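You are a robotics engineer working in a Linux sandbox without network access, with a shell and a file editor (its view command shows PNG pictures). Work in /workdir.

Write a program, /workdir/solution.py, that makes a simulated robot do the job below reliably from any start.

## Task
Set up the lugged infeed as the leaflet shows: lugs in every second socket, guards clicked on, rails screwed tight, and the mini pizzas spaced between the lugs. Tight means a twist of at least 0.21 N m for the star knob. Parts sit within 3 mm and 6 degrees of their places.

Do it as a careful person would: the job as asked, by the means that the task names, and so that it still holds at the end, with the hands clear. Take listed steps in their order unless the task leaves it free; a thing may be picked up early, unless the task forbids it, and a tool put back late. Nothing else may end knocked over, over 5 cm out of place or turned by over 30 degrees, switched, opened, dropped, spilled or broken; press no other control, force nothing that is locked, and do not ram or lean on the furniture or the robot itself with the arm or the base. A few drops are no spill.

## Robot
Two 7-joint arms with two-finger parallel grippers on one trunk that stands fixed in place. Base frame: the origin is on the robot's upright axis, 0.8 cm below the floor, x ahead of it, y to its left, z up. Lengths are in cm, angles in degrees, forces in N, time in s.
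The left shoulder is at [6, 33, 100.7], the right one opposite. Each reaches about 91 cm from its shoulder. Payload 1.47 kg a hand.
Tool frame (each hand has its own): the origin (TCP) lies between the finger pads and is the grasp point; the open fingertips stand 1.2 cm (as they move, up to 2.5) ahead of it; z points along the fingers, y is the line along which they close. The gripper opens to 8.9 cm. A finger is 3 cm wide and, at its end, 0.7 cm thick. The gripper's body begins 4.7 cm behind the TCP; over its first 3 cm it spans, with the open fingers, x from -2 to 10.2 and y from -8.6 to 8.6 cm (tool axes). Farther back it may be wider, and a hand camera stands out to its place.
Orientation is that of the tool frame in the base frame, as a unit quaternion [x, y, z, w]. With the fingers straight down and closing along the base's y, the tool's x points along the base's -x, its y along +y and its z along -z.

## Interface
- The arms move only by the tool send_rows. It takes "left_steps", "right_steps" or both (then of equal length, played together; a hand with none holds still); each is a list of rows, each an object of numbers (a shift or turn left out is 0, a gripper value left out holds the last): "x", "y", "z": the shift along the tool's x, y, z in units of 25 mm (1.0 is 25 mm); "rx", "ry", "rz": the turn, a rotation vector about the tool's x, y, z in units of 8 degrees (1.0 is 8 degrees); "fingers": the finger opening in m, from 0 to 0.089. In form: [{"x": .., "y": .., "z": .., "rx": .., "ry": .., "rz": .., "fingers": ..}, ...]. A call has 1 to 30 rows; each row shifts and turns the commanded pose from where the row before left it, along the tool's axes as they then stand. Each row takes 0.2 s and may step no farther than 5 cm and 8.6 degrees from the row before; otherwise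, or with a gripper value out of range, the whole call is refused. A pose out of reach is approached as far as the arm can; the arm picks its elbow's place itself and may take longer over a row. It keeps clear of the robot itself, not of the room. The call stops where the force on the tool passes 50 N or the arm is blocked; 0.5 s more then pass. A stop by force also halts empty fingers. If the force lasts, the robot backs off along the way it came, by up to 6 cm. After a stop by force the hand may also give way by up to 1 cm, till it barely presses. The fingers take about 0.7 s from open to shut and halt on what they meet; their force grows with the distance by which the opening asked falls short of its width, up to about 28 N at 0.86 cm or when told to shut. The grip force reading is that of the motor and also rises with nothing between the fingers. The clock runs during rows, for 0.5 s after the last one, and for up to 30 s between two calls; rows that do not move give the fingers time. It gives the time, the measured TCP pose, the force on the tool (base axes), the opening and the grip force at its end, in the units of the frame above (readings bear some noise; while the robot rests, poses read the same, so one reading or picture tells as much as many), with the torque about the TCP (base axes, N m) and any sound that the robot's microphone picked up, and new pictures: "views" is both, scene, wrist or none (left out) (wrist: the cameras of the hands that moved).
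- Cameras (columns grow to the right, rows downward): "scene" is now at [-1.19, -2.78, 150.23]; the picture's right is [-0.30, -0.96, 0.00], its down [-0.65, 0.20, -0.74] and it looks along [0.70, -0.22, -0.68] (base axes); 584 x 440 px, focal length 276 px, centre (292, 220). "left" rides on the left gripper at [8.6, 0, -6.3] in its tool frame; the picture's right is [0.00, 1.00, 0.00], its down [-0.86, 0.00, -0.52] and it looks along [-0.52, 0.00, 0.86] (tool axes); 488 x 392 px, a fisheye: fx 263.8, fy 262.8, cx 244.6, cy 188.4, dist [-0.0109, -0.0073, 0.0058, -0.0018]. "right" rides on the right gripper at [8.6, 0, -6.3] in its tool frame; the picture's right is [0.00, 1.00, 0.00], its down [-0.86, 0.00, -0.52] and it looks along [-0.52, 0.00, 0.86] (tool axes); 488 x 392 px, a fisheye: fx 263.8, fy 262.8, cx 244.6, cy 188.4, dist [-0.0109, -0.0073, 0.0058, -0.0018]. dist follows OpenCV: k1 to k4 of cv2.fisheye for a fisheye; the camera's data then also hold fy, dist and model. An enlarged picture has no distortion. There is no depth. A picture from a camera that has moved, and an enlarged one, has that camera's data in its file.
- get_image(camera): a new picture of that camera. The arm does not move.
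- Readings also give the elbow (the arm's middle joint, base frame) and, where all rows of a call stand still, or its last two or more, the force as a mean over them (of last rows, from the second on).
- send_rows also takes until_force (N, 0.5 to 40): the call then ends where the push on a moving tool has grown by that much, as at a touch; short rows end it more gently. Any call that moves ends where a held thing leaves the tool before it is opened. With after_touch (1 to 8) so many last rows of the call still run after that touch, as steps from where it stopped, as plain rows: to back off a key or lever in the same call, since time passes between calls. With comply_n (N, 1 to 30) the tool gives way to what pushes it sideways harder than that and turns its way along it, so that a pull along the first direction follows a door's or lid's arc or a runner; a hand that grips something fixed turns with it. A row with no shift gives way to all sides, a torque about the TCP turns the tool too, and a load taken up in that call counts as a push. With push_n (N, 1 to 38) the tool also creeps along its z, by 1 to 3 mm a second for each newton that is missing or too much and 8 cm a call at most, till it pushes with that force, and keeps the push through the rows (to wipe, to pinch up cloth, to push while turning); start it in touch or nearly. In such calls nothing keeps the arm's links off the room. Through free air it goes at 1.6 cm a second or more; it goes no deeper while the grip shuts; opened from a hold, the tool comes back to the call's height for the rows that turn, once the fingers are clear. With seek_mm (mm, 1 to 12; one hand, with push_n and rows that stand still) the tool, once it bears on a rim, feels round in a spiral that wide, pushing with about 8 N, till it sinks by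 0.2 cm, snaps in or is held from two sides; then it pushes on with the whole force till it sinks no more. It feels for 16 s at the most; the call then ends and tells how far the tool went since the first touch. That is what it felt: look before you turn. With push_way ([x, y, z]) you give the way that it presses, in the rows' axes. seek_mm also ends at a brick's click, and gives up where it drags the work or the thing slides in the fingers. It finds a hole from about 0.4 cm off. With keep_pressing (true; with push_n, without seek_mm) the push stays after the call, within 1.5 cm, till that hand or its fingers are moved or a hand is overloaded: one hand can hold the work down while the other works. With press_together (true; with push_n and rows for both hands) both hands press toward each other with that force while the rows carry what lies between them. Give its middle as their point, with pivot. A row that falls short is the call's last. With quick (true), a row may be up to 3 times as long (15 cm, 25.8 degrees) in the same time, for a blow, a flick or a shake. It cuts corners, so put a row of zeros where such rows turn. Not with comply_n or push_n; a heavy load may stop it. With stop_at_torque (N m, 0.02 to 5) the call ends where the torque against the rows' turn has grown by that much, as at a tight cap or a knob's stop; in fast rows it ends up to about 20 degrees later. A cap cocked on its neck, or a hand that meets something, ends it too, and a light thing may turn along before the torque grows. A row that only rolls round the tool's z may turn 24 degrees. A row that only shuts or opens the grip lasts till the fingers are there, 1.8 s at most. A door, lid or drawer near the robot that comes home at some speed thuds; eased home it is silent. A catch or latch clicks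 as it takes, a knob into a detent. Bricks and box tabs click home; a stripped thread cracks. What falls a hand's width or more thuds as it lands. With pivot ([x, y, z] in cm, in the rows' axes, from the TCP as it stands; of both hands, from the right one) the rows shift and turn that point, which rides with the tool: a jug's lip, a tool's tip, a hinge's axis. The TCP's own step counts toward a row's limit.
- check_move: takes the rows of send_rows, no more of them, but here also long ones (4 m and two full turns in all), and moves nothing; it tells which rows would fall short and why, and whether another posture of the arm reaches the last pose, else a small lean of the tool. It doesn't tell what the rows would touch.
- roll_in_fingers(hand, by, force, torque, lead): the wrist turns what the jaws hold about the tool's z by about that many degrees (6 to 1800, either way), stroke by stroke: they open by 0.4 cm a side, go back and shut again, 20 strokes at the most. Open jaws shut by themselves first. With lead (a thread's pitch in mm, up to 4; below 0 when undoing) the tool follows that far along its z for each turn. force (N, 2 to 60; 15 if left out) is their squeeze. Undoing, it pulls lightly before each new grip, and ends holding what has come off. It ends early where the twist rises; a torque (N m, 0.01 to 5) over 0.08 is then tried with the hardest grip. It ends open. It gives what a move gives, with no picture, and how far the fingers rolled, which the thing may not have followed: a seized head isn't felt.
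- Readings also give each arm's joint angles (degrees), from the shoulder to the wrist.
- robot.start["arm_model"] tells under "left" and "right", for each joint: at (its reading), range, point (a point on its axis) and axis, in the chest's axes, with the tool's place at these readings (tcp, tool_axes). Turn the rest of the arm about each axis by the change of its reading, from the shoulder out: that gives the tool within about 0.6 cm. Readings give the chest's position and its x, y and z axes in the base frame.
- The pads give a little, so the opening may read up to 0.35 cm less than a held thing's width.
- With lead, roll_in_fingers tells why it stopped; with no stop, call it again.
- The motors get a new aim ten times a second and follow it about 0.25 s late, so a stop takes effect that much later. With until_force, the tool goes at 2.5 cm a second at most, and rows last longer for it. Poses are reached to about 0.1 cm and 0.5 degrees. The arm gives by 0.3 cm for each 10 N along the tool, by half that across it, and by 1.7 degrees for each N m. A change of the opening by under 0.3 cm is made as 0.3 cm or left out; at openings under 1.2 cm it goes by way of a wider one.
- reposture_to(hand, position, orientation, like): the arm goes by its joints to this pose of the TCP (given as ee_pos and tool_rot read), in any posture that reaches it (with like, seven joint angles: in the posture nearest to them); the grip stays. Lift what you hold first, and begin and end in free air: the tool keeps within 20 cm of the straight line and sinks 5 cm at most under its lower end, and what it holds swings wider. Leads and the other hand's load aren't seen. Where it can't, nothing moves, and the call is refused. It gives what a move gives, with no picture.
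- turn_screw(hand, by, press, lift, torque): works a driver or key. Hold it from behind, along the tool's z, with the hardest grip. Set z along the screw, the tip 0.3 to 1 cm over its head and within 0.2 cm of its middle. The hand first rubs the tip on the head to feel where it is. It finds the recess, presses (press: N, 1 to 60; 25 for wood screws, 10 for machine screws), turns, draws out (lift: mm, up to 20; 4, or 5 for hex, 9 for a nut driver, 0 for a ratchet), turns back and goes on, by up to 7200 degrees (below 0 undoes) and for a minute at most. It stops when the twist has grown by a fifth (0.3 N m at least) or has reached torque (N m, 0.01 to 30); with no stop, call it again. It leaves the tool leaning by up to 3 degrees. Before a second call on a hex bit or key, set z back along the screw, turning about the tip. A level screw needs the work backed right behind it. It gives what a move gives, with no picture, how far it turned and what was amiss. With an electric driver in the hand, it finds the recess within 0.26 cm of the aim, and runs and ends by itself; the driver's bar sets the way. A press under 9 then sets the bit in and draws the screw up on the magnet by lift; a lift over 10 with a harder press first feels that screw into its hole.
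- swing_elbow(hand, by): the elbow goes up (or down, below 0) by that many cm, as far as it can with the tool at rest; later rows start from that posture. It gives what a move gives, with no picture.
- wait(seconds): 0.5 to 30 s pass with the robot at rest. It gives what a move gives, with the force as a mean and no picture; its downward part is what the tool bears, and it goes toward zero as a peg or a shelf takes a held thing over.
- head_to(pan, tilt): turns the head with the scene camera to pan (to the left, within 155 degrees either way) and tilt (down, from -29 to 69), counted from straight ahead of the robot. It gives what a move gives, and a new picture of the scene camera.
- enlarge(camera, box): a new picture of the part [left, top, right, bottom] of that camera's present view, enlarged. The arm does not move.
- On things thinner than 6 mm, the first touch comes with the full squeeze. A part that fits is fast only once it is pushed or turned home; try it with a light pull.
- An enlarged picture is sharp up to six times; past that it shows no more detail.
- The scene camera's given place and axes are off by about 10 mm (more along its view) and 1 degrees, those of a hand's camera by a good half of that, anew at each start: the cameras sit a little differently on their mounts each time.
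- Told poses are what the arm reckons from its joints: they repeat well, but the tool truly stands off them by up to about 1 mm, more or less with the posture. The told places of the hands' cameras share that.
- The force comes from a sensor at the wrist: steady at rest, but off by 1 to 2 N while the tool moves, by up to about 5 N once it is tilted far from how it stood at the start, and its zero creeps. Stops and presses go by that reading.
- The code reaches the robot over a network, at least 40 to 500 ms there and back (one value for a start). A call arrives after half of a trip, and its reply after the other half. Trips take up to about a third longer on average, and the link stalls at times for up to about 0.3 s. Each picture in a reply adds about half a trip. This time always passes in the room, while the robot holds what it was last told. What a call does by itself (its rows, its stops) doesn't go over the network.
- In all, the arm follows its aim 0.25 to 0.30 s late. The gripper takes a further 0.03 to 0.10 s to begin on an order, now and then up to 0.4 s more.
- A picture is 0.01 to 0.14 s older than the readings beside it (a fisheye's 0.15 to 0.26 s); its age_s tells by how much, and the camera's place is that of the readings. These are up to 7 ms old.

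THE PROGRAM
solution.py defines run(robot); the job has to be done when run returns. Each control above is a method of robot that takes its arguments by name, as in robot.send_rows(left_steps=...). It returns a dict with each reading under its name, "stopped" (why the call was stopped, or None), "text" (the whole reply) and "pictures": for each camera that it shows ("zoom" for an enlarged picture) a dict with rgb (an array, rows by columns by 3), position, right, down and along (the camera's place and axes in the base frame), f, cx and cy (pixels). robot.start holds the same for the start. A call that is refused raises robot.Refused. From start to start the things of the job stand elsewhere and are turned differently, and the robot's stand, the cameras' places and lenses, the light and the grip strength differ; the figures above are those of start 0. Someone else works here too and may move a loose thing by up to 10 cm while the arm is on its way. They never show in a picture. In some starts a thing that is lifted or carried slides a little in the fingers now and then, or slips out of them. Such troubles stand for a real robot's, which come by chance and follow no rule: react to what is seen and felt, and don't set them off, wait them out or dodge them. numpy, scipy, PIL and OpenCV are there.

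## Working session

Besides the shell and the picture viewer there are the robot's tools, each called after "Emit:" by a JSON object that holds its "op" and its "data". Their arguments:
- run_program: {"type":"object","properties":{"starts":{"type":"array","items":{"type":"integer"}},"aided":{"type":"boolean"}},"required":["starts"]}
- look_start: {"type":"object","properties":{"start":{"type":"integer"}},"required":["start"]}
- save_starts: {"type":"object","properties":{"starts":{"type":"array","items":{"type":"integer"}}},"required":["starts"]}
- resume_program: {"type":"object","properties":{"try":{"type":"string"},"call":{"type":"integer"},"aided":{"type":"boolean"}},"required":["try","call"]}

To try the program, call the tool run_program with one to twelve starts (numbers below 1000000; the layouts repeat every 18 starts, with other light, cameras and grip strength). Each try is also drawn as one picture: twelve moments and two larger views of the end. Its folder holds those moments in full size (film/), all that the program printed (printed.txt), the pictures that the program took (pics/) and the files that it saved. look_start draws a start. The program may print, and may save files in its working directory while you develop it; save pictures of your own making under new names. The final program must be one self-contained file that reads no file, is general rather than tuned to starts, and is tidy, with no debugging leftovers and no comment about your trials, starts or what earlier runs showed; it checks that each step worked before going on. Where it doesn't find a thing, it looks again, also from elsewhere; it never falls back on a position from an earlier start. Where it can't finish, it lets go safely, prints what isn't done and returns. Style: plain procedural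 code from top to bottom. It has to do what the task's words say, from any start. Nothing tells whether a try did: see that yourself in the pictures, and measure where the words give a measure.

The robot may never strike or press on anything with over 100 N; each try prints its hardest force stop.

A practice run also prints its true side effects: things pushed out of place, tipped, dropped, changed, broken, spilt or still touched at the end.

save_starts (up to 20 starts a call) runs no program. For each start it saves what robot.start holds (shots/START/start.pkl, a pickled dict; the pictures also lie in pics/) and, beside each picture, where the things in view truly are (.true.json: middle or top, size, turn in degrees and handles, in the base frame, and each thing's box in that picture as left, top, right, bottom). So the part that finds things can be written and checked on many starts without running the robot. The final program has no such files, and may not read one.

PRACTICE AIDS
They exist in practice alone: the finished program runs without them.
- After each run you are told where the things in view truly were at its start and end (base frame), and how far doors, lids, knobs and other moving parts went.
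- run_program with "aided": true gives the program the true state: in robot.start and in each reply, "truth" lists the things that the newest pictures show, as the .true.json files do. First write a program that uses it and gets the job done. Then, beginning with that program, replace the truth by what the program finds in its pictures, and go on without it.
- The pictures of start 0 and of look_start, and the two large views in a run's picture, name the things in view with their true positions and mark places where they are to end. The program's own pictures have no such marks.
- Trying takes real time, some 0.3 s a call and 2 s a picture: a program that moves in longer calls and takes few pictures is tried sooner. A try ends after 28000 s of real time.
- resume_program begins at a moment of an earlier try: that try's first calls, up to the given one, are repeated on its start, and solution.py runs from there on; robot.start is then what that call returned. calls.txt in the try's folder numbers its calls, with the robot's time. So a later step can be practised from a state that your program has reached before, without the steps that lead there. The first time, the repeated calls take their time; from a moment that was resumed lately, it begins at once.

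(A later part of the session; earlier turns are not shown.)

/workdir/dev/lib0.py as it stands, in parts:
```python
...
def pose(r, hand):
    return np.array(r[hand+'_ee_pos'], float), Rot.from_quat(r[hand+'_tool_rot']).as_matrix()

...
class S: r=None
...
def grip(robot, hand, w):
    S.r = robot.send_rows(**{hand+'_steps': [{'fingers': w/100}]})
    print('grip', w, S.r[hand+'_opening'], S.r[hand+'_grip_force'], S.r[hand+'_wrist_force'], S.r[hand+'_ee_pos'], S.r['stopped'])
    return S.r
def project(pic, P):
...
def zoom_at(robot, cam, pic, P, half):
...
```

Emit:
{"op": "run_program", "data": {"starts": [0], "aided": true}}

```text
start 0: the program ran to its end; ended at 32 s after 31 calls; force stops 0; side effects: none; picture: runs/003_start0/film.png
truly, at the start (base frame, cm): pusher lug middle [61.8, 25.0, 77.7], turned -96.0 degrees; pusher lug middle [61.2, 20.0, 77.7], turned -96.0 degrees; pusher lug middle [66.2, 24.5, 77.7], turned -96.0 degrees; pusher lug middle [65.7, 19.5, 77.7], turned -96.0 degrees; pusher lug middle [70.7, 24.0, 77.7], turned -96.0 degrees; pusher lug middle [70.2, 19.0, 77.7], turned -96.0 degrees; guide rail middle [84.9, 6.4, 75.6], turned -88.0 degrees; guide rail middle [80.2, -40.2, 75.6], turned -96.0 degrees; pepperoni mini pizza middle [52.5, -55.2, 76.5], turned -105.0 degrees; spinach mini pizza middle [65.8, -67.2, 76.5], turned -55.0 degrees; pepperoni mini pizza middle [50.3, -62.9, 76.5], turned -5.0 degrees; spinach mini pizza middle [60.2, -57.3, 76.5], turned 45.0 degrees; pepperoni mini pizza middle [67.9, -59.4, 76.5], turned 95.0 degrees; sprocket guard middle [53.6, 5.3, 75.8], turned -97.0 degrees; sprocket guard middle [50.5, -31.0, 75.8], turned -33.0 degrees; star knob middle [54.0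, -18.4, 76.2], turned -90.0 degrees
truly, at the end (base frame, cm): pusher lug middle [61.8, 25.0, 77.7], turned -96.0 degrees; pusher lug middle [61.2, 20.0, 77.7], turned -96.0 degrees; pusher lug middle [66.2, 24.5, 77.7], turned -96.0 degrees; pusher lug middle [65.7, 19.5, 77.7], turned -96.0 degrees; pusher lug middle [70.7, 24.0, 77.7], turned -96.0 degrees; guide rail middle [84.9, 6.4, 75.6], turned -88.0 degrees; guide rail middle [80.2, -40.2, 75.6], turned -96.0 degrees; pepperoni mini pizza middle [52.5, -55.2, 76.5], turned -105.0 degrees; spinach mini pizza middle [65.8, -67.2, 76.5], turned -55.0 degrees; spinach mini pizza middle [60.2, -57.3, 76.5], turned 45.0 degrees; pepperoni mini pizza middle [67.9, -59.4, 76.5], turned 95.0 degrees; sprocket guard middle [53.6, 5.3, 75.8], turned -97.0 degrees; sprocket guard middle [50.5, -31.0, 75.8], turned -33.0 degrees; star knob middle [54.0, -18.4, 76.2], turned -90.0 degrees; star knob middle [48.9, -23.1, 76.2], turned 177.0 degrees; star knob middle [53.9, -8.1, 76.2], turned -119.0 degrees
 cx and cy of its own
zoom {'position': array([59.53,  5.17, 96.28]), 'right': array([-5.0e-04,  1.0e+00,  1.6e-03]), 'down': array([ 8.557e-01, -4.000e-04,  5.176e-01]), 'along': array([ 0.5176,  0.0016, -0.8557]), 'f': 838.9, 'cx': 404.2, 'cy': 328.3, 'age_s': 0.183, 'rgb': (488, 488, 3)} 3.18 times; it has an f, cx and cy of its own
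zoom {'position': array([59.53,  5.17, 96.28]), 'right': array([-5.0e-04,  1.0e+00,  1.6e-03]), 'down': array([ 8.557e-01, -4.000e-04,  5.176e-01]), 'along': array([ 0.5176,  0.0015, -0.8557]), 'f': 113.8, 'cx': 243.8, 'cy': 243.8, 'age_s': 0.197, 'rgb': (488, 488, 3)} 0.43 times; it has an f, cx and cy of its own
go left [47  5 82] -> [46.96  4.86 81.99] rot err [-0.14  0.09  0.07] None F [-0.2, 0.0, 0.1] J [143.7, -44.8, -99.5, 136.3, -101.6, 58.6, -70.0] t 26.8
zoom {'position': array([36.41,  5.  , 82.34]), 'right': array([ 8.0e-04,  1.0e+00, -2.9e-03]), 'down': array([0.4062, 0.0024, 0.9138]), 'along': array([ 0.9138, -0.0019, -0.4062]), 'f': 873.5, 'cx': 227.8, 'cy': 193.0, 'age_s': 0.202, 'rgb': (488, 488, 3)} 3.31 times; it has an f, cx and cy of its own
zoom {'position': array([36.41,  5.  , 82.34]), 'right': array([ 8.0e-04,  1.0e+00, -2.8e-03]), 'down': array([0.4061, 0.0023, 0.9138]), 'along': array([ 0.9138, -0.0019, -0.4061]), 'f': 1139.1, 'cx': 39.7, 'cy': -144.0, 'age_s': 0.212, 'rgb': (488, 488, 3)} 4.32 times; it has an f, cx and cy of its own
zoom {'position': array([36.42,  5.  , 82.34]), 'right': array([ 7.0e-04,  1.0e+00, -2.8e-03]), 'down': array([0.4061, 0.0023, 0.9138]), 'along': array([ 0.9138, -0.0018, -0.4061]), 'f': 1332.4, 'cx': 650.0, 'cy': -224.8, 'age_s': 0.202, 'rgb': (488, 488, 3)} 5.05 times; it has an f, cx and cy of its own
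zoom {'position': array([36.42,  5.  , 82.34]), 'right': array([ 7.0e-04,  1.0e+00, -2.8e-03]), 'down': array([0.4061, 0.0023, 0.9138]), 'along': array([ 0.9138, -0.0018, -0.4061]), 'f': 827.5, 'cx': -289.2, 'cy': 7.0, 'age_s': 0.202, 'rgb': (488, 488, 3)} 3.14 times; it has an f, cx and cy of its own
go right [ 46.  -18.4  80. ] -> [ 45.86 -18.4   80.11] rot err [ 0.31 -0.18  0.16] None F [-1.2, -0.6, 0.6] J [112.0, -61.3, -99.4, 162.1, -147.8, 74.2, -63.7] t 31.4
zoom {'position': array([ 35.59, -18.46,  76.64]), 'right': array([-0.0052,  1.    ,  0.004 ]), 'down': array([ 0.066 , -0.0037,  0.9978]), 'along': array([ 0.9978,  0.0054, -0.066 ]), 'f': 1401.3, 'cx': 252.6, 'cy': 185.5, 'age_s': 0.201, 'rgb': (488, 488, 3)} 5.31 times; it has an f, cx and cy of its own
```

```bash
cd /workdir; grep '^go' runs/003_start0/printed.txt; ls runs/003_start0/pics | grep png | tr '\n' ' '; cat > dev/mont.py <<'EOF'
import sys, numpy as np
from PIL import Image, ImageDraw
out, cols = sys.argv[1], int(sys.argv[2])
args = sys.argv[3:]
size=None; rot=False
while args[0].startswith('-'):
    a=args.pop(0)
    if a=='-r': rot=True
    else: size=int(a[1:])
ims=[Image.open(f).convert('RGB') for f in args]
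if rot: ims=[i.rotate(180) for i in ims]
if size: ims=[i.resize((size,int(size*i.height/i.width)),Image.LANCZOS) for i in ims]
w=max(i.width for i in ims); h=max(i.height for i in ims)
M=Image.new('RGB',(w*cols,h*((len(ims)+cols-1)//cols)))
for k,i in enumerate(ims):
    ImageDraw.Draw(i).text((3,3),args[k].split('/')[-1],fill=(255,0,255))
    M.paste(i,(w*(k%cols),h*(k//cols)))
M.save(out)
EOF
cd runs/003_start0/pics; python3 /workdir/dev/mont.py /workdir/pics/m.png 3 00[1-6]_zoom.png;
```

```text
go left [ 45  35 105] -> [ 45.02  34.97 105.  ] rot err [-0.11  0.    0.  ] None F [-0.2, -0.2, 0.0] J [26.4, -19.2, -25.0, 120.7, -8.1, 77.0, -175.5] t 2.8
go right [ 45 -60 105] -> [ 45.03 -59.96 104.98] rot err [0.11 0.   0.23] None F [0.1, 0.5, 0.2] J [74.6, -57.0, -69.2, 99.9, -53.0, 101.6, -175.6] t 5.6
go right [ 70 -16 100] -> [ 70.14 -16.13  99.94] rot err [-0.16  0.1  -0.2 ] None F [-0.7, -0.7, 0.7] J [130.6, -46.0, -97.0, 109.4, -101.0, 48.4, -101.6] t 10.8
go right [ 60 -60  90] -> [ 59.98 -59.93  89.96] rot err [ 0.23  0.   -0.11] None F [0.4, -0.1, 0.3] J [104.5, -60.4, -100.2, 84.6, -59.2, 83.8, -175.2] t 14.8
go left [66 22 88] -> [66.   22.06 88.08] rot err [0.11 0.   0.  ] None F [0.0, -0.3, 0.1] J [142.5, -62.8, -101.0, 83.8, -61.6, 83.2, -138.1] t 20.1
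go left [68  5 90] -> [68.03  5.04 89.99] rot err [0.11 0.   0.  ] None F [-0.1, -0.1, 0.0] J [175.5, -67.5, -106.6, 53.4, -62.4, 91.0, -134.2] t 23.1
go left [47  5 82] -> [46.96  4.86 81.99] rot err [-0.14  0.09  0.07] None F [-0.2, 0.0, 0.1] J [143.7, -44.8, -99.5, 136.3, -101.6, 58.6, -70.0] t 26.8
go right [ 46.  -18.4  80. ] -> [ 45.86 -18.4   80.11] rot err [ 0.31 -0.18  0.16] None F [-1.2, -0.6, 0.6] J [112.0, -61.3, -99.4, 162.1, -147.8, 74.2, -63.7] t 31.4
000_left.png 000_right.png 000_scene.png 004_zoom.png 005_zoom.png 006_zoom.png 007_zoom.png 008_zoom.png 009_zoom.png 012_right.png 014_right.png 015_zoom.png 016_zoom.png 019_left.png 020_zoom.png 022_left.png 023_zoom.png 024_zoom.png 025_zoom.png 028_left.png 029_zoom.png 030_zoom.png 031_zoom.png 032_zoom.png 034_right.png 035_zoom.png 
```

View /workdir/pics/m.png

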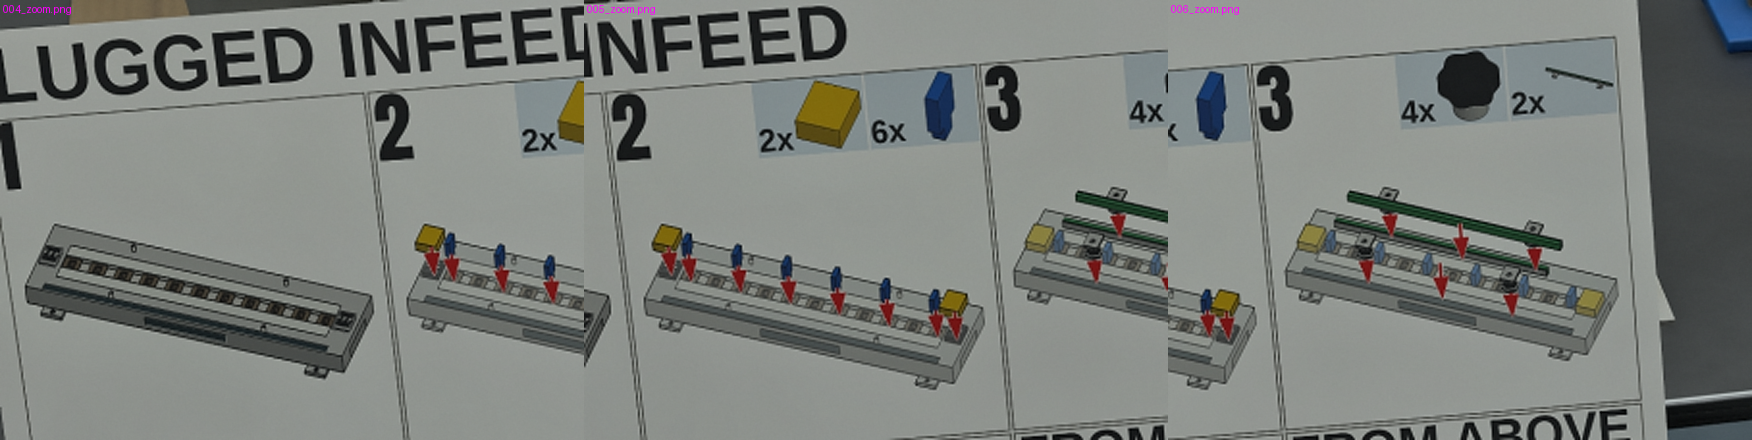

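```bash
cd /workdir/runs/003_start0/pics; python3 /workdir/dev/mont.py /workdir/pics/m.png 3 00[7-9]_zoom.png; python3 /workdir/dev/mont.py /workdir/pics/m2.png 4 -r 012_right.png 014_right.png 015_zoom.png 019_left.png 020_zoom.png 022_left.png 023_zoom.png 024_zoom.png 025_zoom.png 028_left.png 029_zoom.png 030_zoom.png 031_zoom.png 032_zoom.png 034_right.png 035_zoom.png
```

```text
(no output)
```

View /workdir/pics/m.png

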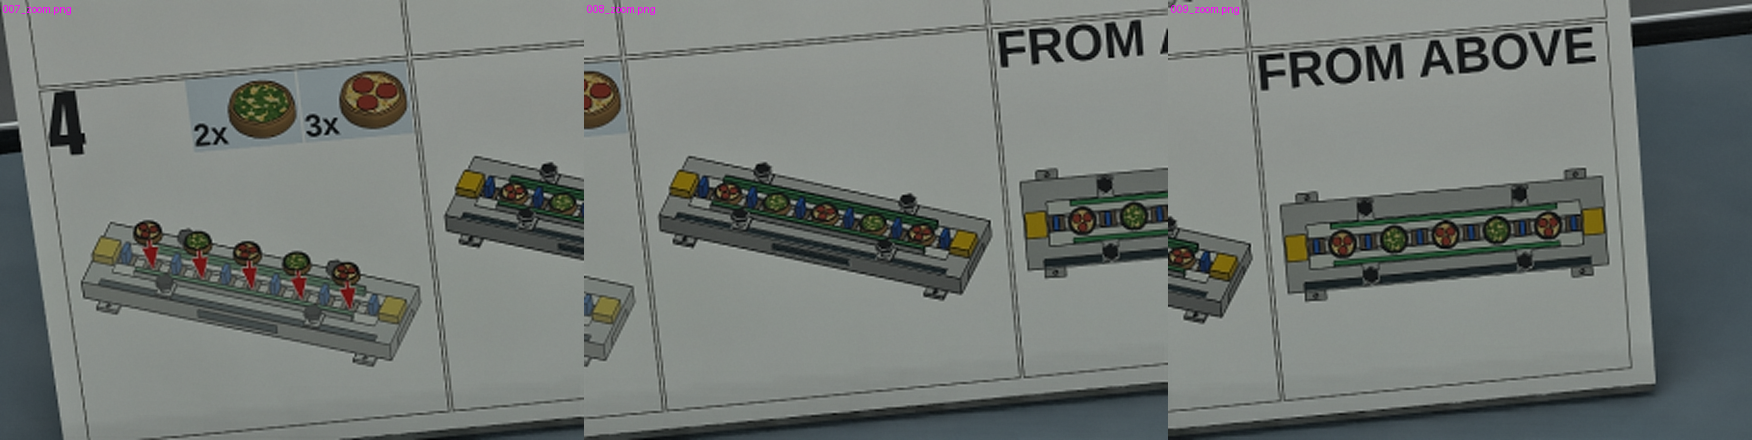

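View /workdir/pics/m2.png

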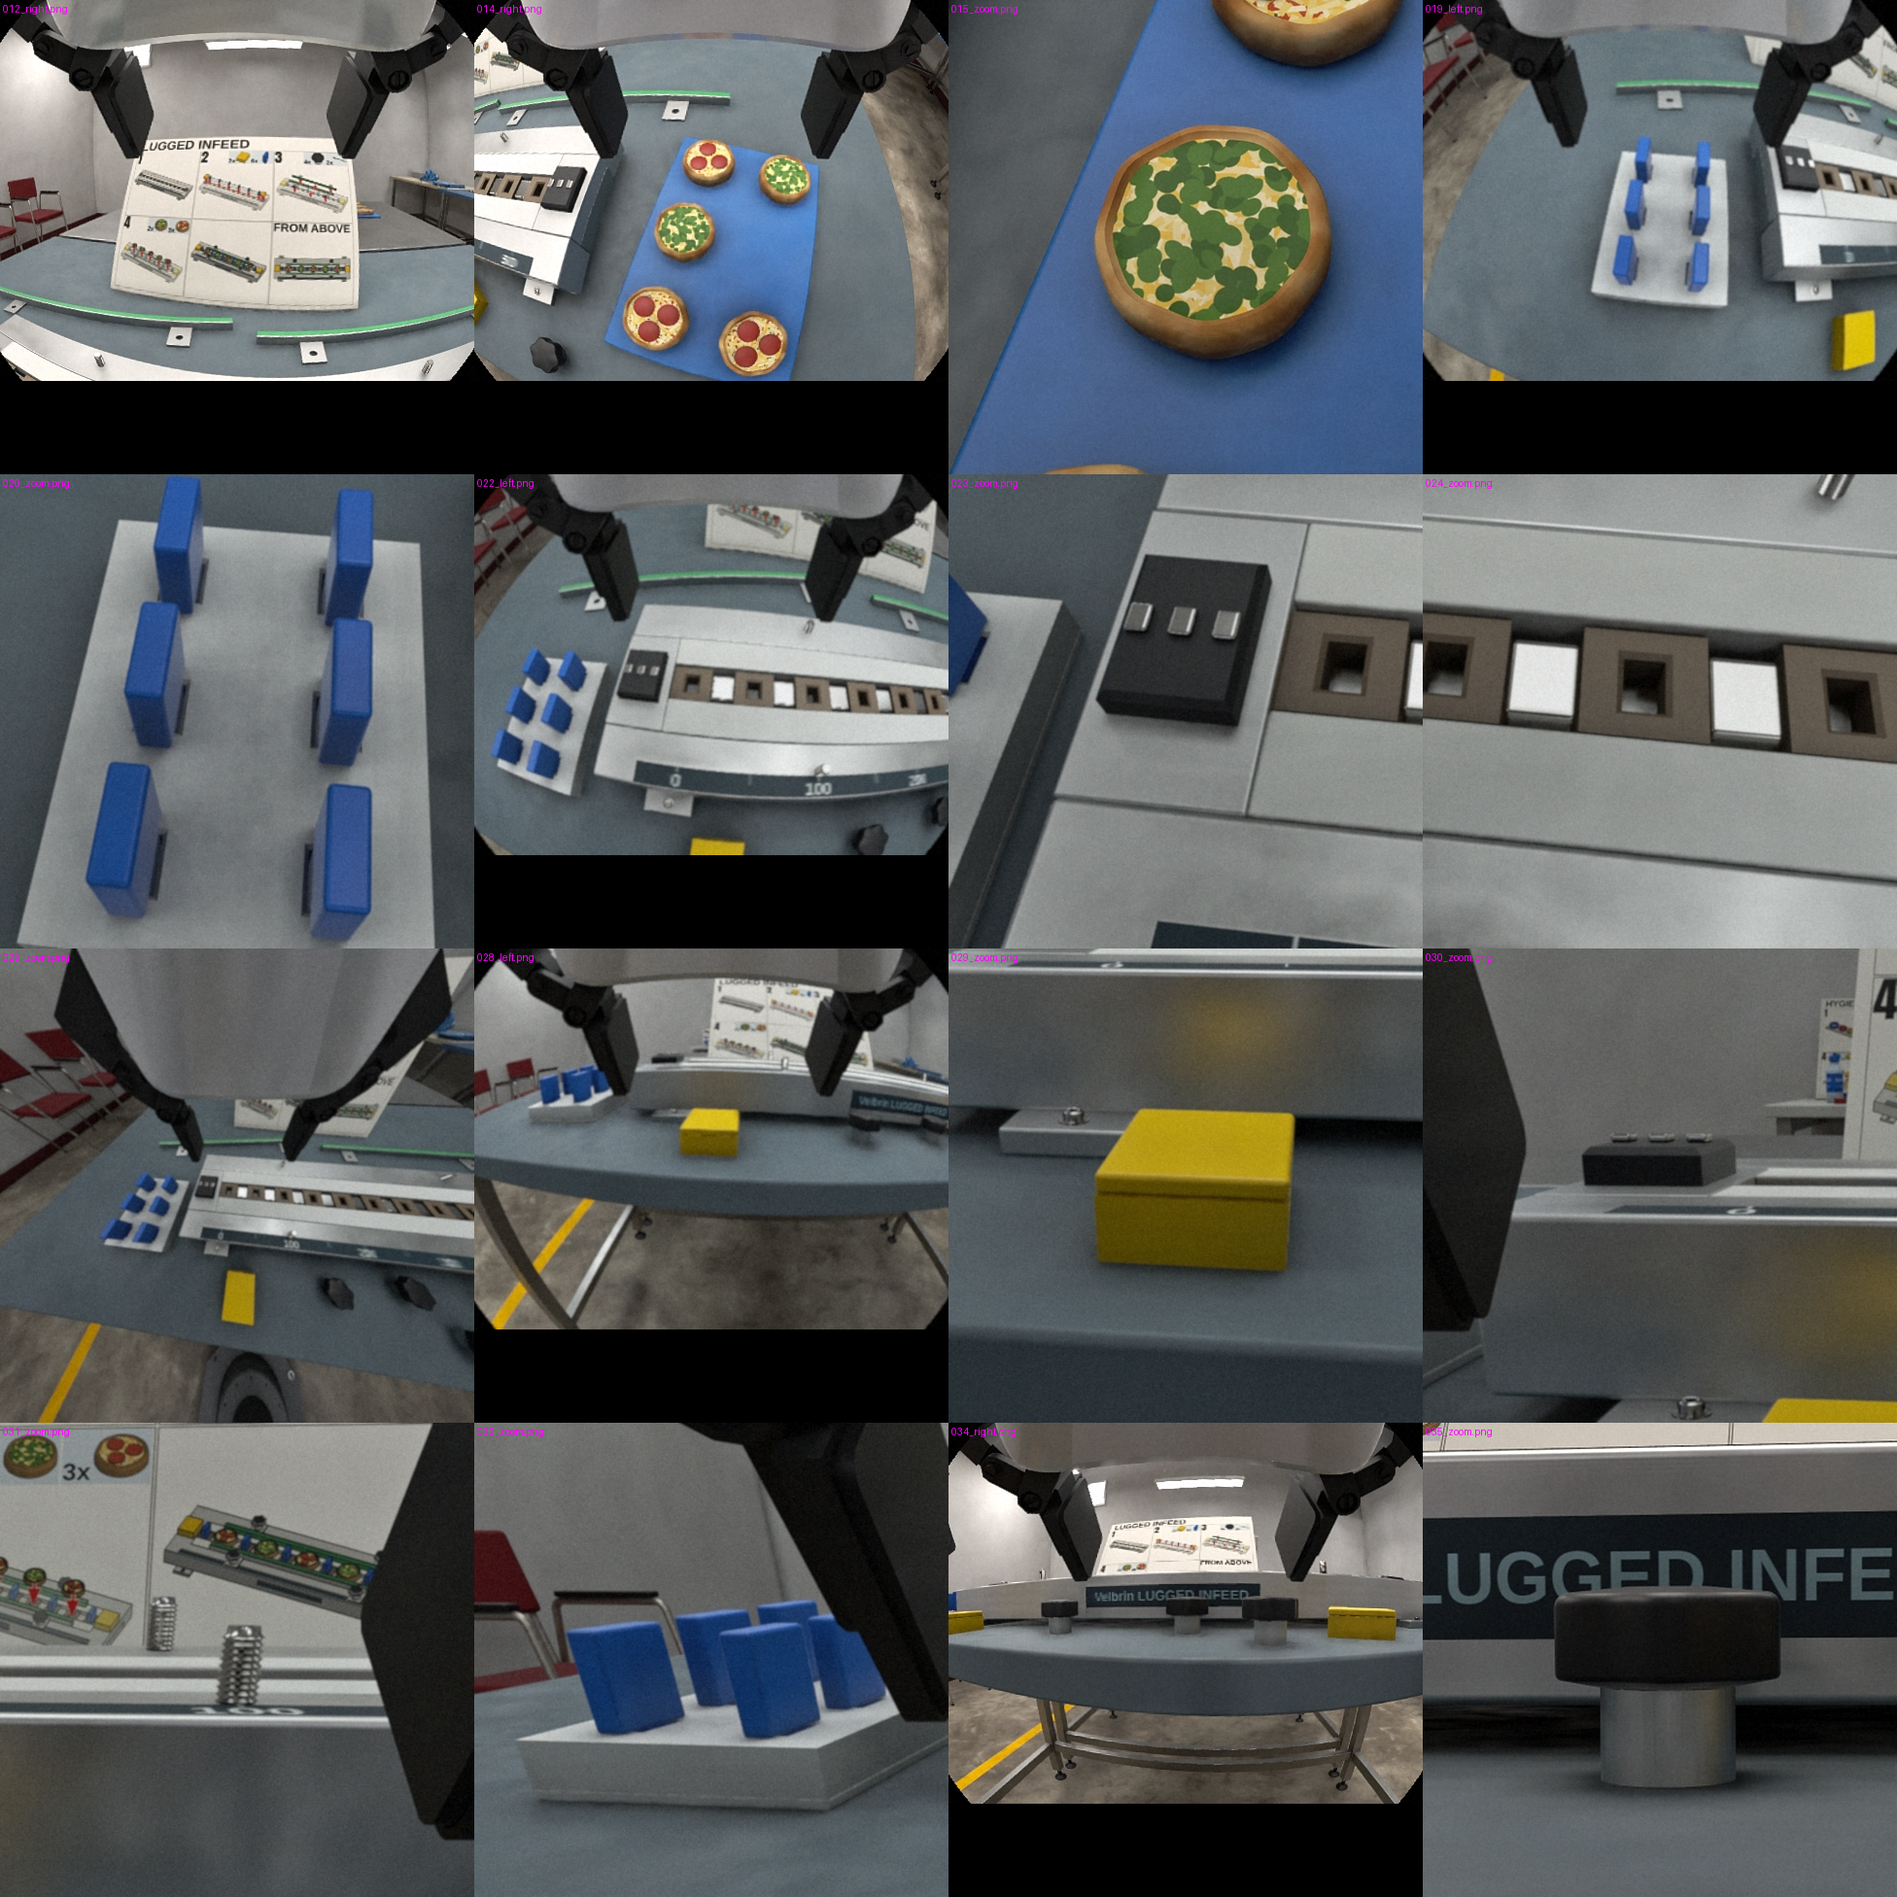

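Emit:
{"op": "save_starts", "data": {"starts": [18,19,32,35,36,50,53,71,1004,1007]}}

```text
shots/18: start.pkl, pics/000_scene.true.json, pics/000_right.true.json, pics/000_left.true.json
shots/19: start.pkl, pics/000_scene.true.json, pics/000_right.true.json, pics/000_left.true.json
shots/32: start.pkl, pics/000_scene.true.json, pics/000_right.true.json, pics/000_left.true.json
shots/35: start.pkl, pics/000_scene.true.json, pics/000_right.true.json, pics/000_left.true.json
shots/36: start.pkl, pics/000_scene.true.json, pics/000_right.true.json, pics/000_left.true.json
shots/50: start.pkl, pics/000_scene.true.json, pics/000_right.true.json, pics/000_left.true.json
shots/53: start.pkl, pics/000_scene.true.json, pics/000_right.true.json, pics/000_left.true.json
shots/71: start.pkl, pics/000_scene.true.json, pics/000_right.true.json, pics/000_left.true.json
shots/1004: start.pkl, pics/000_scene.true.json, pics/000_right.true.json, pics/000_left.true.json
shots/1007: start.pkl, pics/000_scene.true.json, pics/000_right.true.json, pics/000_left.true.json
```

```bash
cd /workdir; cat > dev/util.py <<'EOF'
import numpy as np, cv2, json, sys, pickle
from PIL import Image
sys.path.insert(0,'/workdir/dev')
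from lib0 import project
def load(path):
    d=json.load(open(path.replace('.png','.json')))
    for k in ('position','right','down','along'): d[k]=np.array(d[k])
    d['rgb']=np.array(Image.open(path).convert('RGB'))
    return d
def ortho(pic, c, yaw, z, L, W, res):
    a=np.radians(yaw); u=np.array([np.cos(a),np.sin(a),0]); v=np.array([-np.sin(a),np.cos(a),0])
    us=np.arange(-L/2,L/2,res); vs=np.arange(W/2,-W/2,-res)
    U,V=np.meshgrid(us,vs)
    P=np.array([c[0],c[1],z])+U[...,None]*u+V[...,None]*v
    q=project(pic,P.reshape(-1,3)).reshape(*U.shape,2).astype(np.float32)
    return cv2.remap(pic['rgb'],q[...,0],q[...,1],cv2.INTER_LINEAR)
def truth(s):
    th={}
    for c in ('scene','left','right'):
        for t in json.load(open(f'/workdir/shots/{s}/pics/000_{c}.true.json'))['things']:
            th[(t['name'],tuple(t['centre']))]=t
    return list(th.values())
def hit(pic,uv,z):
    d=pic['along']+pic['right']*(uv[0]-pic['cx'])/pic['f']+pic['down']*(uv[1]-pic['cy'])/pic['f']
    return pic['position']+d*(z-pic['position'][2])/d[2]
EOF
python3 -c "
import sys; sys.path.insert(0,'dev')
from util import *
for s in (0,18,36,1,19,14,32,50,1004,17,35,53,71,1007):
    d=pickle.load(open(f'shots/{s}/start.pkl','rb'))
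    T=truth(s)
    print(s,d['left_ee_pos'],d['right_ee_pos'],d['pictures']['scene']['f'],d['pictures']['scene']['position'],[(t['centre'],t['yaw']) for t in T if t['name'] in('guide rail','sprocket guard')], T[0]['centre'])
p=load('runs/003_start0/pics/023_zoom.png'); q=load('runs/003_start0/pics/024_zoom.png')
k=1952/1932
for z in (79,80,81):
    a=hit(p,(487-(1372*k-976),487-(682*k-488)),z); b=hit(q,(487-(1675*k-1464),487-(698*k-488)),z); c=hit(q,(487-(1885*k-1464),487-(718*k-488)),z)
    print(z,a,b,c,np.linalg.norm(a-b),np.linalg.norm(b-c))
"
```

```text
0 [39.09, 3.29, 107.79] [36.22, -28.85, 111.06] 275.9 [ -1.19  -2.78 150.23] [([84.9, 6.4, 75.6], -88.0), ([80.2, -40.2, 75.6], -96.0), ([53.6, 5.3, 75.8], -97.0), ([50.5, -31.0, 75.8], -33.0)] [61.8, 25.0, 77.7]
18 [46.07, 4.41, 99.15] [43.5, -30.93, 103.99] 265.6 [ -1.69  -2.4  149.3 ] [([84.9, 6.4, 75.7], -88.0), ([80.2, -40.2, 75.7], -96.0), ([53.6, 5.3, 75.9], -97.0), ([50.5, -31.0, 75.9], -33.0)] [61.8, 25.0, 77.8]
36 [45.82, 6.52, 100.53] [37.63, -26.97, 108.22] 226.4 [ -1.56  -1.83 149.28] [([84.9, 6.4, 74.6], -88.0), ([80.2, -40.2, 74.6], -96.0), ([53.6, 5.3, 74.8], -97.0), ([50.5, -31.0, 74.8], -33.0)] [61.8, 25.0, 76.7]
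1 [37.72, 57.47, 108.62] [41.25, -20.98, 103.49] 230.0 [ -1.52  -1.46 149.24] [([82.2, 22.4, 74.4], -99.0), ([83.6, -33.1, 74.4], -89.0), ([54.8, 14.0, 74.6], -85.0), ([51.8, -26.8, 74.6], -88.0)] [58.9, 36.3, 76.5]
19 [37.76, 57.4, 108.94] [40.12, -23.05, 103.44] 220.4 [ -1.44  -2.32 149.62] [([82.2, 22.4, 74.8], -99.0), ([83.6, -33.1, 74.8], -89.0), ([54.8, 14.0, 75.0], -85.0), ([51.8, -26.8, 75.0], -88.0)] [58.9, 36.3, 76.9]
14 [43.84, 68.09, 99.05] [36.67, -13.8, 109.91] 225.6 [-1.0200e+00  1.4000e-01  1.4981e+02] [([88.7, 19.6, 75.6], -96.0), ([93.8, -31.4, 75.6], -86.0), ([60.1, 12.8, 75.8], -78.0), ([63.1, -22.9, 75.8], -82.0)] [64.9, 37.5, 77.7]
32 [38.21, 8.54, 108.63] [47.54, -30.62, 100.29] 291.1 [ -1.62  -1.28 149.05] [([79.2, 9.1, 74.3], -96.0), ([84.3, -41.9, 74.3], -86.0), ([50.6, 2.2, 74.5], -78.0), ([53.7, -33.4, 74.5], -82.0)] [55.4, 27.0, 76.4]
50 [43.81, 68.12, 98.85] [43.69, -68.23, 98.86] 247.0 [ -1.58   1.02 149.06] [([88.7, 19.7, 75.4], -96.0), ([93.8, -31.3, 75.4], -86.0), ([60.1, 12.8, 75.7], -78.0), ([63.1, -22.9, 75.7], -82.0)] [64.8, 37.5, 77.6]
1004 [43.67, 15.21, 104.87] [35.25, -60.36, 108.92] 221.1 [ -0.67  -1.27 150.57] [([88.7, 19.6, 75.0], -96.0), ([93.8, -31.4, 75.0], -86.0), ([60.1, 12.8, 75.3], -78.0), ([63.1, -22.9, 75.3], -82.0)] [64.9, 37.5, 77.2]
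17 [44.81, 42.89, 103.26] [6.86, -73.04, 110.37] 277.9 [ -3.39  -4.75 148.59] [([78.4, -32.6, 74.2], -128.0), ([50.8, -69.8, 74.2], -130.0), ([48.3, -23.1, 74.4], -167.0), ([24.2, -47.2, 74.4], -132.0)] [72.7, -4.7, 76.3]
35 [44.88, 42.88, 105.8] [6.78, -73.06, 110.26] 219.9 [ -4.15  -5.44 148.4 ] [([78.4, -32.7, 74.9], -128.0), ([50.8, -69.8, 74.9], -130.0), ([48.3, -23.1, 75.2], -167.0), ([24.2, -47.2, 75.2], -132.0)] [72.7, -4.7, 77.1]
53 [44.87, 42.87, 110.07] [6.8, -73.07, 104.75] 281.5 [ -3.    -6.08 150.21] [([78.4, -32.7, 75.7], -128.0), ([50.8, -69.8, 75.7], -130.0), ([48.3, -23.1, 76.0], -167.0), ([24.2, -47.2, 76.0], -132.0)] [72.7, -4.7, 77.9]
71 [44.82, 42.87, 108.83] [6.85, -73.04, 103.05] 280.2 [ -3.55  -5.3  148.84] [([78.4, -32.7, 73.8], -128.0), ([50.8, -69.8, 73.8], -130.0), ([48.3, -23.1, 74.1], -167.0), ([24.2, -47.2, 74.1], -132.0)] [72.7, -4.7, 76.0]
1007 [44.85, 42.88, 102.13] [6.78, -73.01, 102.96] 256.7 [ -3.2   -6.6  150.59] [([78.4, -32.7, 74.1], -128.0), ([50.8, -69.8, 74.1], -130.0), ([48.3, -23.1, 74.3], -167.0), ([24.2, -47.2, 74.3], -132.0)] [72.7, -4.7, 76.2]
79 [68.81123547  6.56707968 79.        ] [68.4013802   1.84100949 79.        ] [67.88403046 -2.940886   79.        ] 4.7438086819828635 4.809799914409718
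80 [68.27470564  6.48680886 80.        ] [67.88799014  2.0336594  80.        ] [67.40057962 -2.47150603 80.        ] 4.469909286169088 4.531455011955453
81 [67.73817581  6.40653805 81.        ] [67.37460008  2.22630931 81.        ] [66.91712879 -2.00212605 81.        ] 4.19600996047763 4.253110109501186
```

Emit:
{"op": "save_starts", "data": {"starts": [20,21,22,23,24,25,26,27,28,29,30,31,33,34,37,38,39,40,41,42]}}

```text
shots/20: start.pkl, pics/000_scene.true.json, pics/000_right.true.json, pics/000_left.true.json
shots/21: start.pkl, pics/000_scene.true.json, pics/000_right.true.json, pics/000_left.true.json
shots/22: start.pkl, pics/000_scene.true.json, pics/000_right.true.json, pics/000_left.true.json
shots/23: start.pkl, pics/000_scene.true.json, pics/000_right.true.json, pics/000_left.true.json
shots/24: start.pkl, pics/000_scene.true.json, pics/000_right.true.json, pics/000_left.true.json
shots/25: start.pkl, pics/000_scene.true.json, pics/000_right.true.json, pics/000_left.true.json
shots/26: start.pkl, pics/000_scene.true.json, pics/000_right.true.json, pics/000_left.true.json
shots/27: start.pkl, pics/000_scene.true.json, pics/000_right.true.json, pics/000_left.true.json
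shots/28: start.pkl, pics/000_scene.true.json, pics/000_right.true.json, pics/000_left.true.json
shots/29: start.pkl, pics/000_scene.true.json, pics/000_right.true.json, pics/000_left.true.json
shots/30: start.pkl, pics/000_scene.true.json, pics/000_right.true.json, pics/000_left.true.json
shots/31: start.pkl, pics/000_scene.true.json, pics/000_right.true.json, pics/000_left.true.json
shots/33: start.pkl, pics/000_scene.true.json, pics/000_right.true.json, pics/000_left.true.json
shots/34: start.pkl, pics/000_scene.true.json, pics/000_right.true.json, pics/000_left.true.json
shots/37: start.pkl, pics/000_scene.true.json, pics/000_right.true.json, pics/000_left.true.json
shots/38: start.pkl, pics/000_scene.true.json, pics/000_right.true.json, pics/000_left.true.json
shots/39: start.pkl, pics/000_scene.true.json, pics/000_right.true.json, pics/000_left.true.json
shots/40: start.pkl, pics/000_scene.true.json, pics/000_right.true.json, pics/000_left.true.json
shots/41: start.pkl, pics/000_scene.true.json, pics/000_right.true.json, pics/000_left.true.json
shots/42: start.pkl, pics/000_scene.true.json, pics/000_right.true.json, pics/000_left.true.json
```

Emit:
{"op": "save_starts", "data": {"starts": [43,44,45,46,47,48,49,51,52,54,55,56,57,58,59,60,61,62,63,64]}}

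```text
shots/43: start.pkl, pics/000_scene.true.json, pics/000_right.true.json, pics/000_left.true.json
shots/44: start.pkl, pics/000_scene.true.json, pics/000_right.true.json, pics/000_left.true.json
shots/45: start.pkl, pics/000_scene.true.json, pics/000_right.true.json, pics/000_left.true.json
shots/46: start.pkl, pics/000_scene.true.json, pics/000_right.true.json, pics/000_left.true.json
shots/47: start.pkl, pics/000_scene.true.json, pics/000_right.true.json, pics/000_left.true.json
shots/48: start.pkl, pics/000_scene.true.json, pics/000_right.true.json, pics/000_left.true.json
shots/49: start.pkl, pics/000_scene.true.json, pics/000_right.true.json, pics/000_left.true.json
shots/51: start.pkl, pics/000_scene.true.json, pics/000_right.true.json, pics/000_left.true.json
shots/52: start.pkl, pics/000_scene.true.json, pics/000_right.true.json, pics/000_left.true.json
shots/54: start.pkl, pics/000_scene.true.json, pics/000_right.true.json, pics/000_left.true.json
shots/55: start.pkl, pics/000_scene.true.json, pics/000_right.true.json, pics/000_left.true.json
shots/56: start.pkl, pics/000_scene.true.json, pics/000_right.true.json, pics/000_left.true.json
shots/57: start.pkl, pics/000_scene.true.json, pics/000_right.true.json, pics/000_left.true.json
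shots/58: start.pkl, pics/000_scene.true.json, pics/000_right.true.json, pics/000_left.true.json
shots/59: start.pkl, pics/000_scene.true.json, pics/000_right.true.json, pics/000_left.true.json
shots/60: start.pkl, pics/000_scene.true.json, pics/000_right.true.json, pics/000_left.true.json
shots/61: start.pkl, pics/000_scene.true.json, pics/000_right.true.json, pics/000_left.true.json
shots/62: start.pkl, pics/000_scene.true.json, pics/000_right.true.json, pics/000_left.true.json
shots/63: start.pkl, pics/000_scene.true.json, pics/000_right.true.json, pics/000_left.true.json
shots/64: start.pkl, pics/000_scene.true.json, pics/000_right.true.json, pics/000_left.true.json
```

Emit:
{"op": "save_starts", "data": {"starts": [65,66,67,68,69,70,85,86,103,104,121,122,140,158,89,107,76,94,82,100]}}

```text
shots/65: start.pkl, pics/000_scene.true.json, pics/000_right.true.json, pics/000_left.true.json
shots/66: start.pkl, pics/000_scene.true.json, pics/000_right.true.json, pics/000_left.true.json
shots/67: start.pkl, pics/000_scene.true.json, pics/000_right.true.json, pics/000_left.true.json
shots/68: start.pkl, pics/000_scene.true.json, pics/000_right.true.json, pics/000_left.true.json
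shots/69: start.pkl, pics/000_scene.true.json, pics/000_right.true.json, pics/000_left.true.json
shots/70: start.pkl, pics/000_scene.true.json, pics/000_right.true.json, pics/000_left.true.json
shots/85: start.pkl, pics/000_scene.true.json, pics/000_right.true.json, pics/000_left.true.json
shots/86: start.pkl, pics/000_scene.true.json, pics/000_right.true.json, pics/000_left.true.json
shots/103: start.pkl, pics/000_scene.true.json, pics/000_right.true.json, pics/000_left.true.json
shots/104: start.pkl, pics/000_scene.true.json, pics/000_right.true.json, pics/000_left.true.json
shots/121: start.pkl, pics/000_scene.true.json, pics/000_right.true.json, pics/000_left.true.json
shots/122: start.pkl, pics/000_scene.true.json, pics/000_right.true.json, pics/000_left.true.json
shots/140: start.pkl, pics/000_scene.true.json, pics/000_right.true.json, pics/000_left.true.json
shots/158: start.pkl, pics/000_scene.true.json, pics/000_right.true.json, pics/000_left.true.json
shots/89: start.pkl, pics/000_scene.true.json, pics/000_right.true.json, pics/000_left.true.json
shots/107: start.pkl, pics/000_scene.true.json, pics/000_right.true.json, pics/000_left.true.json
shots/76: start.pkl, pics/000_scene.true.json, pics/000_right.true.json, pics/000_left.true.json
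shots/94: start.pkl, pics/000_scene.true.json, pics/000_right.true.json, pics/000_left.true.json
shots/82: start.pkl, pics/000_scene.true.json, pics/000_right.true.json, pics/000_left.true.json
shots/100: start.pkl, pics/000_scene.true.json, pics/000_right.true.json, pics/000_left.true.json
```

```bash
cd /workdir; df -h . | tail -1; python3 -c "
import sys,os; sys.path.insert(0,'dev')
from util import *
from collections import defaultdict
G=defaultdict(list)
for s in sorted(map(int,os.listdir('shots'))):
    T=truth(s); L=[t for t in T if t['name']=='pusher lug']
    c=np.mean([t['centre'] for t in L],0); yaw=L[0]['yaw']
    d=pickle.load(open(f'shots/{s}/start.pkl','rb'))
    G[s%18].append((s,len(L),tuple(np.round(c[:2]).astype(int).tolist()),yaw,round(c[2]-2.9,1),np.round(d['left_ee_pos']).astype(int).tolist(),np.round(d['right_ee_pos']).astype(int).tolist()))
for k in G:
    st=defaultdict(list)
    for g in G[k]: st[(g[2],g[3])].append((g[0],float(g[4])))
    print(k,dict(st))
A=np.array([g[5]+g[6] for k in G for g in G[k]])
print(A.min(0),A.max(0))
print([(g[0],g[6]) for k in G for g in G[k] if g[6][1]<-50])
"
```

```text
/dev/vda        252G  1.7G   80G   3% /
0 {((66, 22), -96.0): [(0, 74.8), (18, 74.9), (36, 73.8), (54, 73.1)]}
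1 {((63, 34), -91.0): [(1, 73.6), (19, 74.0), (37, 73.9), (55, 73.7)]}
2 {((62, 39), -87.0): [(2, 73.2), (20, 73.4), (38, 73.0), (56, 73.9)]}
3 {((68, 28), -96.0): [(3, 73.3), (21, 74.7), (39, 73.5), (57, 74.2)]}
4 {((64, 35), -90.0): [(4, 73.7), (22, 73.2), (40, 73.9), (58, 73.7), (76, 74.1), (94, 74.4)]}
5 {((61, 46), -88.0): [(5, 73.8), (23, 73.7), (41, 73.8), (59, 73.6)]}
6 {((62, 32), -86.0): [(6, 73.4), (24, 73.3), (42, 74.3), (60, 73.2)]}
7 {((64, 29), -93.0): [(7, 73.2), (25, 73.3), (43, 73.4), (61, 74.1)]}
8 {((63, 37), -91.0): [(8, 74.2), (26, 74.0), (44, 74.7), (62, 75.0)]}
9 {((67, 32), -95.0): [(9, 74.0), (27, 73.8), (45, 74.1), (63, 73.9)]}
10 {((65, 41), -92.0): [(10, 75.0), (28, 73.1), (46, 73.7), (64, 73.3), (82, 74.1), (100, 74.9)]}
11 {((66, 24), -94.0): [(11, 73.2), (29, 74.1), (47, 73.9), (65, 74.5)]}
12 {((62, 28), -89.0): [(12, 73.2), (30, 73.1), (48, 73.1), (66, 74.1)]}
13 {((70, 34), -95.0): [(13, 73.4), (31, 74.6), (49, 73.1), (67, 73.6), (85, 74.1), (103, 73.4), (121, 74.1)]}
14 {((69, 35), -87.0): [(14, 74.8), (50, 74.7), (122, 74.3), (140, 74.4), (1004, 74.3)], ((60, 25), -87.0): [(32, 73.5), (104, 73.8), (158, 73.9)], ((74, -17), -132.0): [(68, 73.4), (86, 74.0)]}
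15 {((64, 26), -94.0): [(15, 73.8), (33, 74.7), (51, 74.0), (69, 73.2)]}
16 {((63, 40), -89.0): [(16, 74.9), (34, 74.1), (52, 74.4), (70, 74.8)]}
17 {((74, -10), -132.0): [(17, 73.4), (35, 74.2), (53, 75.0), (71, 73.1), (89, 74.2), (107, 74.9), (1007, 73.3)]}
[ 33  -3  99   7 -73  99] [ 49  68 112  53 -10 111]
[(47, [26, -68, 104]), (50, [44, -68, 99]), (68, [7, -73, 111]), (86, [7, -73, 111]), (1004, [35, -60, 109]), (17, [7, -73, 110]), (35, [7, -73, 110]), (53, [7, -73, 105]), (71, [7, -73, 103]), (89, [7, -73, 108]), (107, [7, -73, 102]), (1007, [7, -73, 103])]
```

```bash
cd /workdir; cat >> dev/lib0.py <<'EOF'

SH = {'left': np.array([6.0, 33.0, 100.7]), 'right': np.array([6.0, -33.0, 100.7])}
def wrap(a): return (a+180) % 360 - 180
def tool(heading, tilt=0.0, toward=None):
    """camera side (tool x) points to heading; fingers lean by tilt toward a bearing."""
    a = np.radians(heading if toward is None else toward)
    return (Rot.from_rotvec(np.radians(tilt)*np.array([np.sin(a), -np.cos(a), 0]))*Rot.from_euler('z', heading, degrees=True)).as_matrix() @ np.diag([1.0,-1,-1])
def split(R):
    z = R[:,2]; ax = np.cross([0,0,-1.0], z); s = np.linalg.norm(ax)
    sw = ax/s*np.arctan2(s, -z[2]) if s > 1e-9 else np.zeros(3)
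    x = Rot.from_rotvec(-sw).apply(R[:,0])
    return sw, np.degrees(np.arctan2(x[1], x[0]))
def bearing(hand, p): return np.degrees(np.arctan2(p[1]-SH[hand][1], p[0]-SH[hand][0]))
def rows_of(poses):
    rows = []
    for (p,R),(q,Q) in zip(poses, poses[1:]):
        d = R.T@(q-p)/2.5; t = Rot.from_matrix(R.T@Q).as_rotvec(degrees=True)/8
        rows.append(dict(zip(('x','y','z','rx','ry','rz'), map(float, (*d, *t)))))
    return rows
def mv(robot, hand, p, R=None, step=3.0, fingers=None, still=0, quiet=False, **kw):
    p = np.array(p, float)
    p0, R0 = pose(S.r, hand); R = R0 if R is None else R
    s0,h0 = split(R0); s1,h1 = split(R)
    sg = 1 if hand=='left' else -1
    j = sg*S.r[hand+'_joint angles'][6] - wrap(bearing(hand,p)-bearing(hand,p0))
    dh = wrap(h1-h0)
    if abs(dh)>20: dh = wrap(j+dh)-j
    n = int(max(1, np.ceil(np.linalg.norm(p-p0)/step), np.ceil((abs(dh)+np.degrees(np.linalg.norm(s1-s0)))/8)))
    P = [(p0+(p-p0)*t, Rot.from_rotvec(s0+(s1-s0)*t).as_matrix()@tool(h0+dh*t)) for t in np.linspace(0,1,n+1)]
    rows = rows_of(P)+[{'x':0.0}]*still
    if fingers is not None: rows[0]['fingers']=fingers/100
    for i in range(0, len(rows), 30):
        S.r = robot.send_rows(**{hand+'_steps': rows[i:i+30]}, **kw)
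        if S.r['stopped']: break
    q, Q = pose(S.r, hand)
    if not quiet or S.r['stopped']: print('mv', hand, np.round(p,2), 'err', np.round(q-p,2), np.round(np.degrees(Rot.from_matrix(Q@R.T).as_rotvec()),1), S.r['stopped'], 'F', S.r[hand+'_wrist_force'], 'J', np.round(S.r[hand+'_joint angles']).astype(int), 't', S.r['time'])
    return S.r
def snap(robot, cam, box, name=None):
    r = robot.enlarge(camera=cam, box=box) if box else robot.get_image(camera=cam)
    z = r['pictures']['zoom' if box else cam]
    if name: pickle.dump((z, {k:v for k,v in S.r.items() if k!='pictures'}, {k:v for k,v in r.items() if k!='pictures'}), open(name+'.pkl','wb'))
    return z
EOF
cat > dev/e2.py <<'EOF'
import time
def run(robot):
    S.r = robot.start
    t=time.time()
    mv(robot,'left',[45,45,105],tool(0))
    # gripper outline
    mv(robot,'right',[42,-15,105],tool(-15,45))
    r = robot.head_to(pan=-15, tilt=45); pic = r['pictures']['scene']
    for w in (8.9, 5.4, 2.5, 0.0):
        grip(robot,'right',w)
        snap(robot,'scene',[222,140,362,245+60],f'grip{w}')
    mv(robot,'right',[42,-15,105],tool(75,45,-15), still=2)
    snap(robot,'scene',[222,140,362,245+60],f'gripside')
    grip(robot,'right',8.9)
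    print('real',time.time()-t)
    k=0
    for p,h,tl in (([64,-40,88],0,0),([64,-40,88],90,0),([64,-40,88],170,0),([64,-40,88],-90,0),([62,-40,88],0,30),([64,-25,88],0,30),([66,-10,88],20,30),([66,-25,86],0,0),([62,-40,84],-60,40),([62,-38,84],60,40)):
        mv(robot,'right',p,tool(h,tl),still=2)
        snap(robot,'right',[115,10,375,270],f'cal{k}'); k+=1
    print(pickle.load(open('cal0.pkl','rb'))[2].keys())
    print('real',time.time()-t)
    mv(robot,'right',[76,-56,88],tool(0,30),still=2)
    snap(robot,'right',[115,10,375,270],'rail0')
    mv(robot,'right',[72,-62,84],tool(-120,10,0),still=2)
    pic=snap(robot,'right',None,'rail1')
    zoom_at(robot,'right',pic,[80,-62,75.5],50)
    mv(robot,'right',[45,-60,100],tool(0,0),still=2)
    k=0
    for p,h,tl in (([68,6,88],0,0),([68,6,88],90,0),([68,6,88],-170,0),([68,6,88],-90,0),([66,5,88],0,30),([66,-10,88],-20,30),([66,5,84],-60,40),([64,5,84],50,35)):
        mv(robot,'left',p,tool(h,tl),still=2)
        snap(robot,'left',[115,10,375,270],f'lcal{k}'); k+=1
    print('real',time.time()-t)
EOF
cat dev/lib0.py dev/e2.py > solution.py
```

```text
(no output)
```

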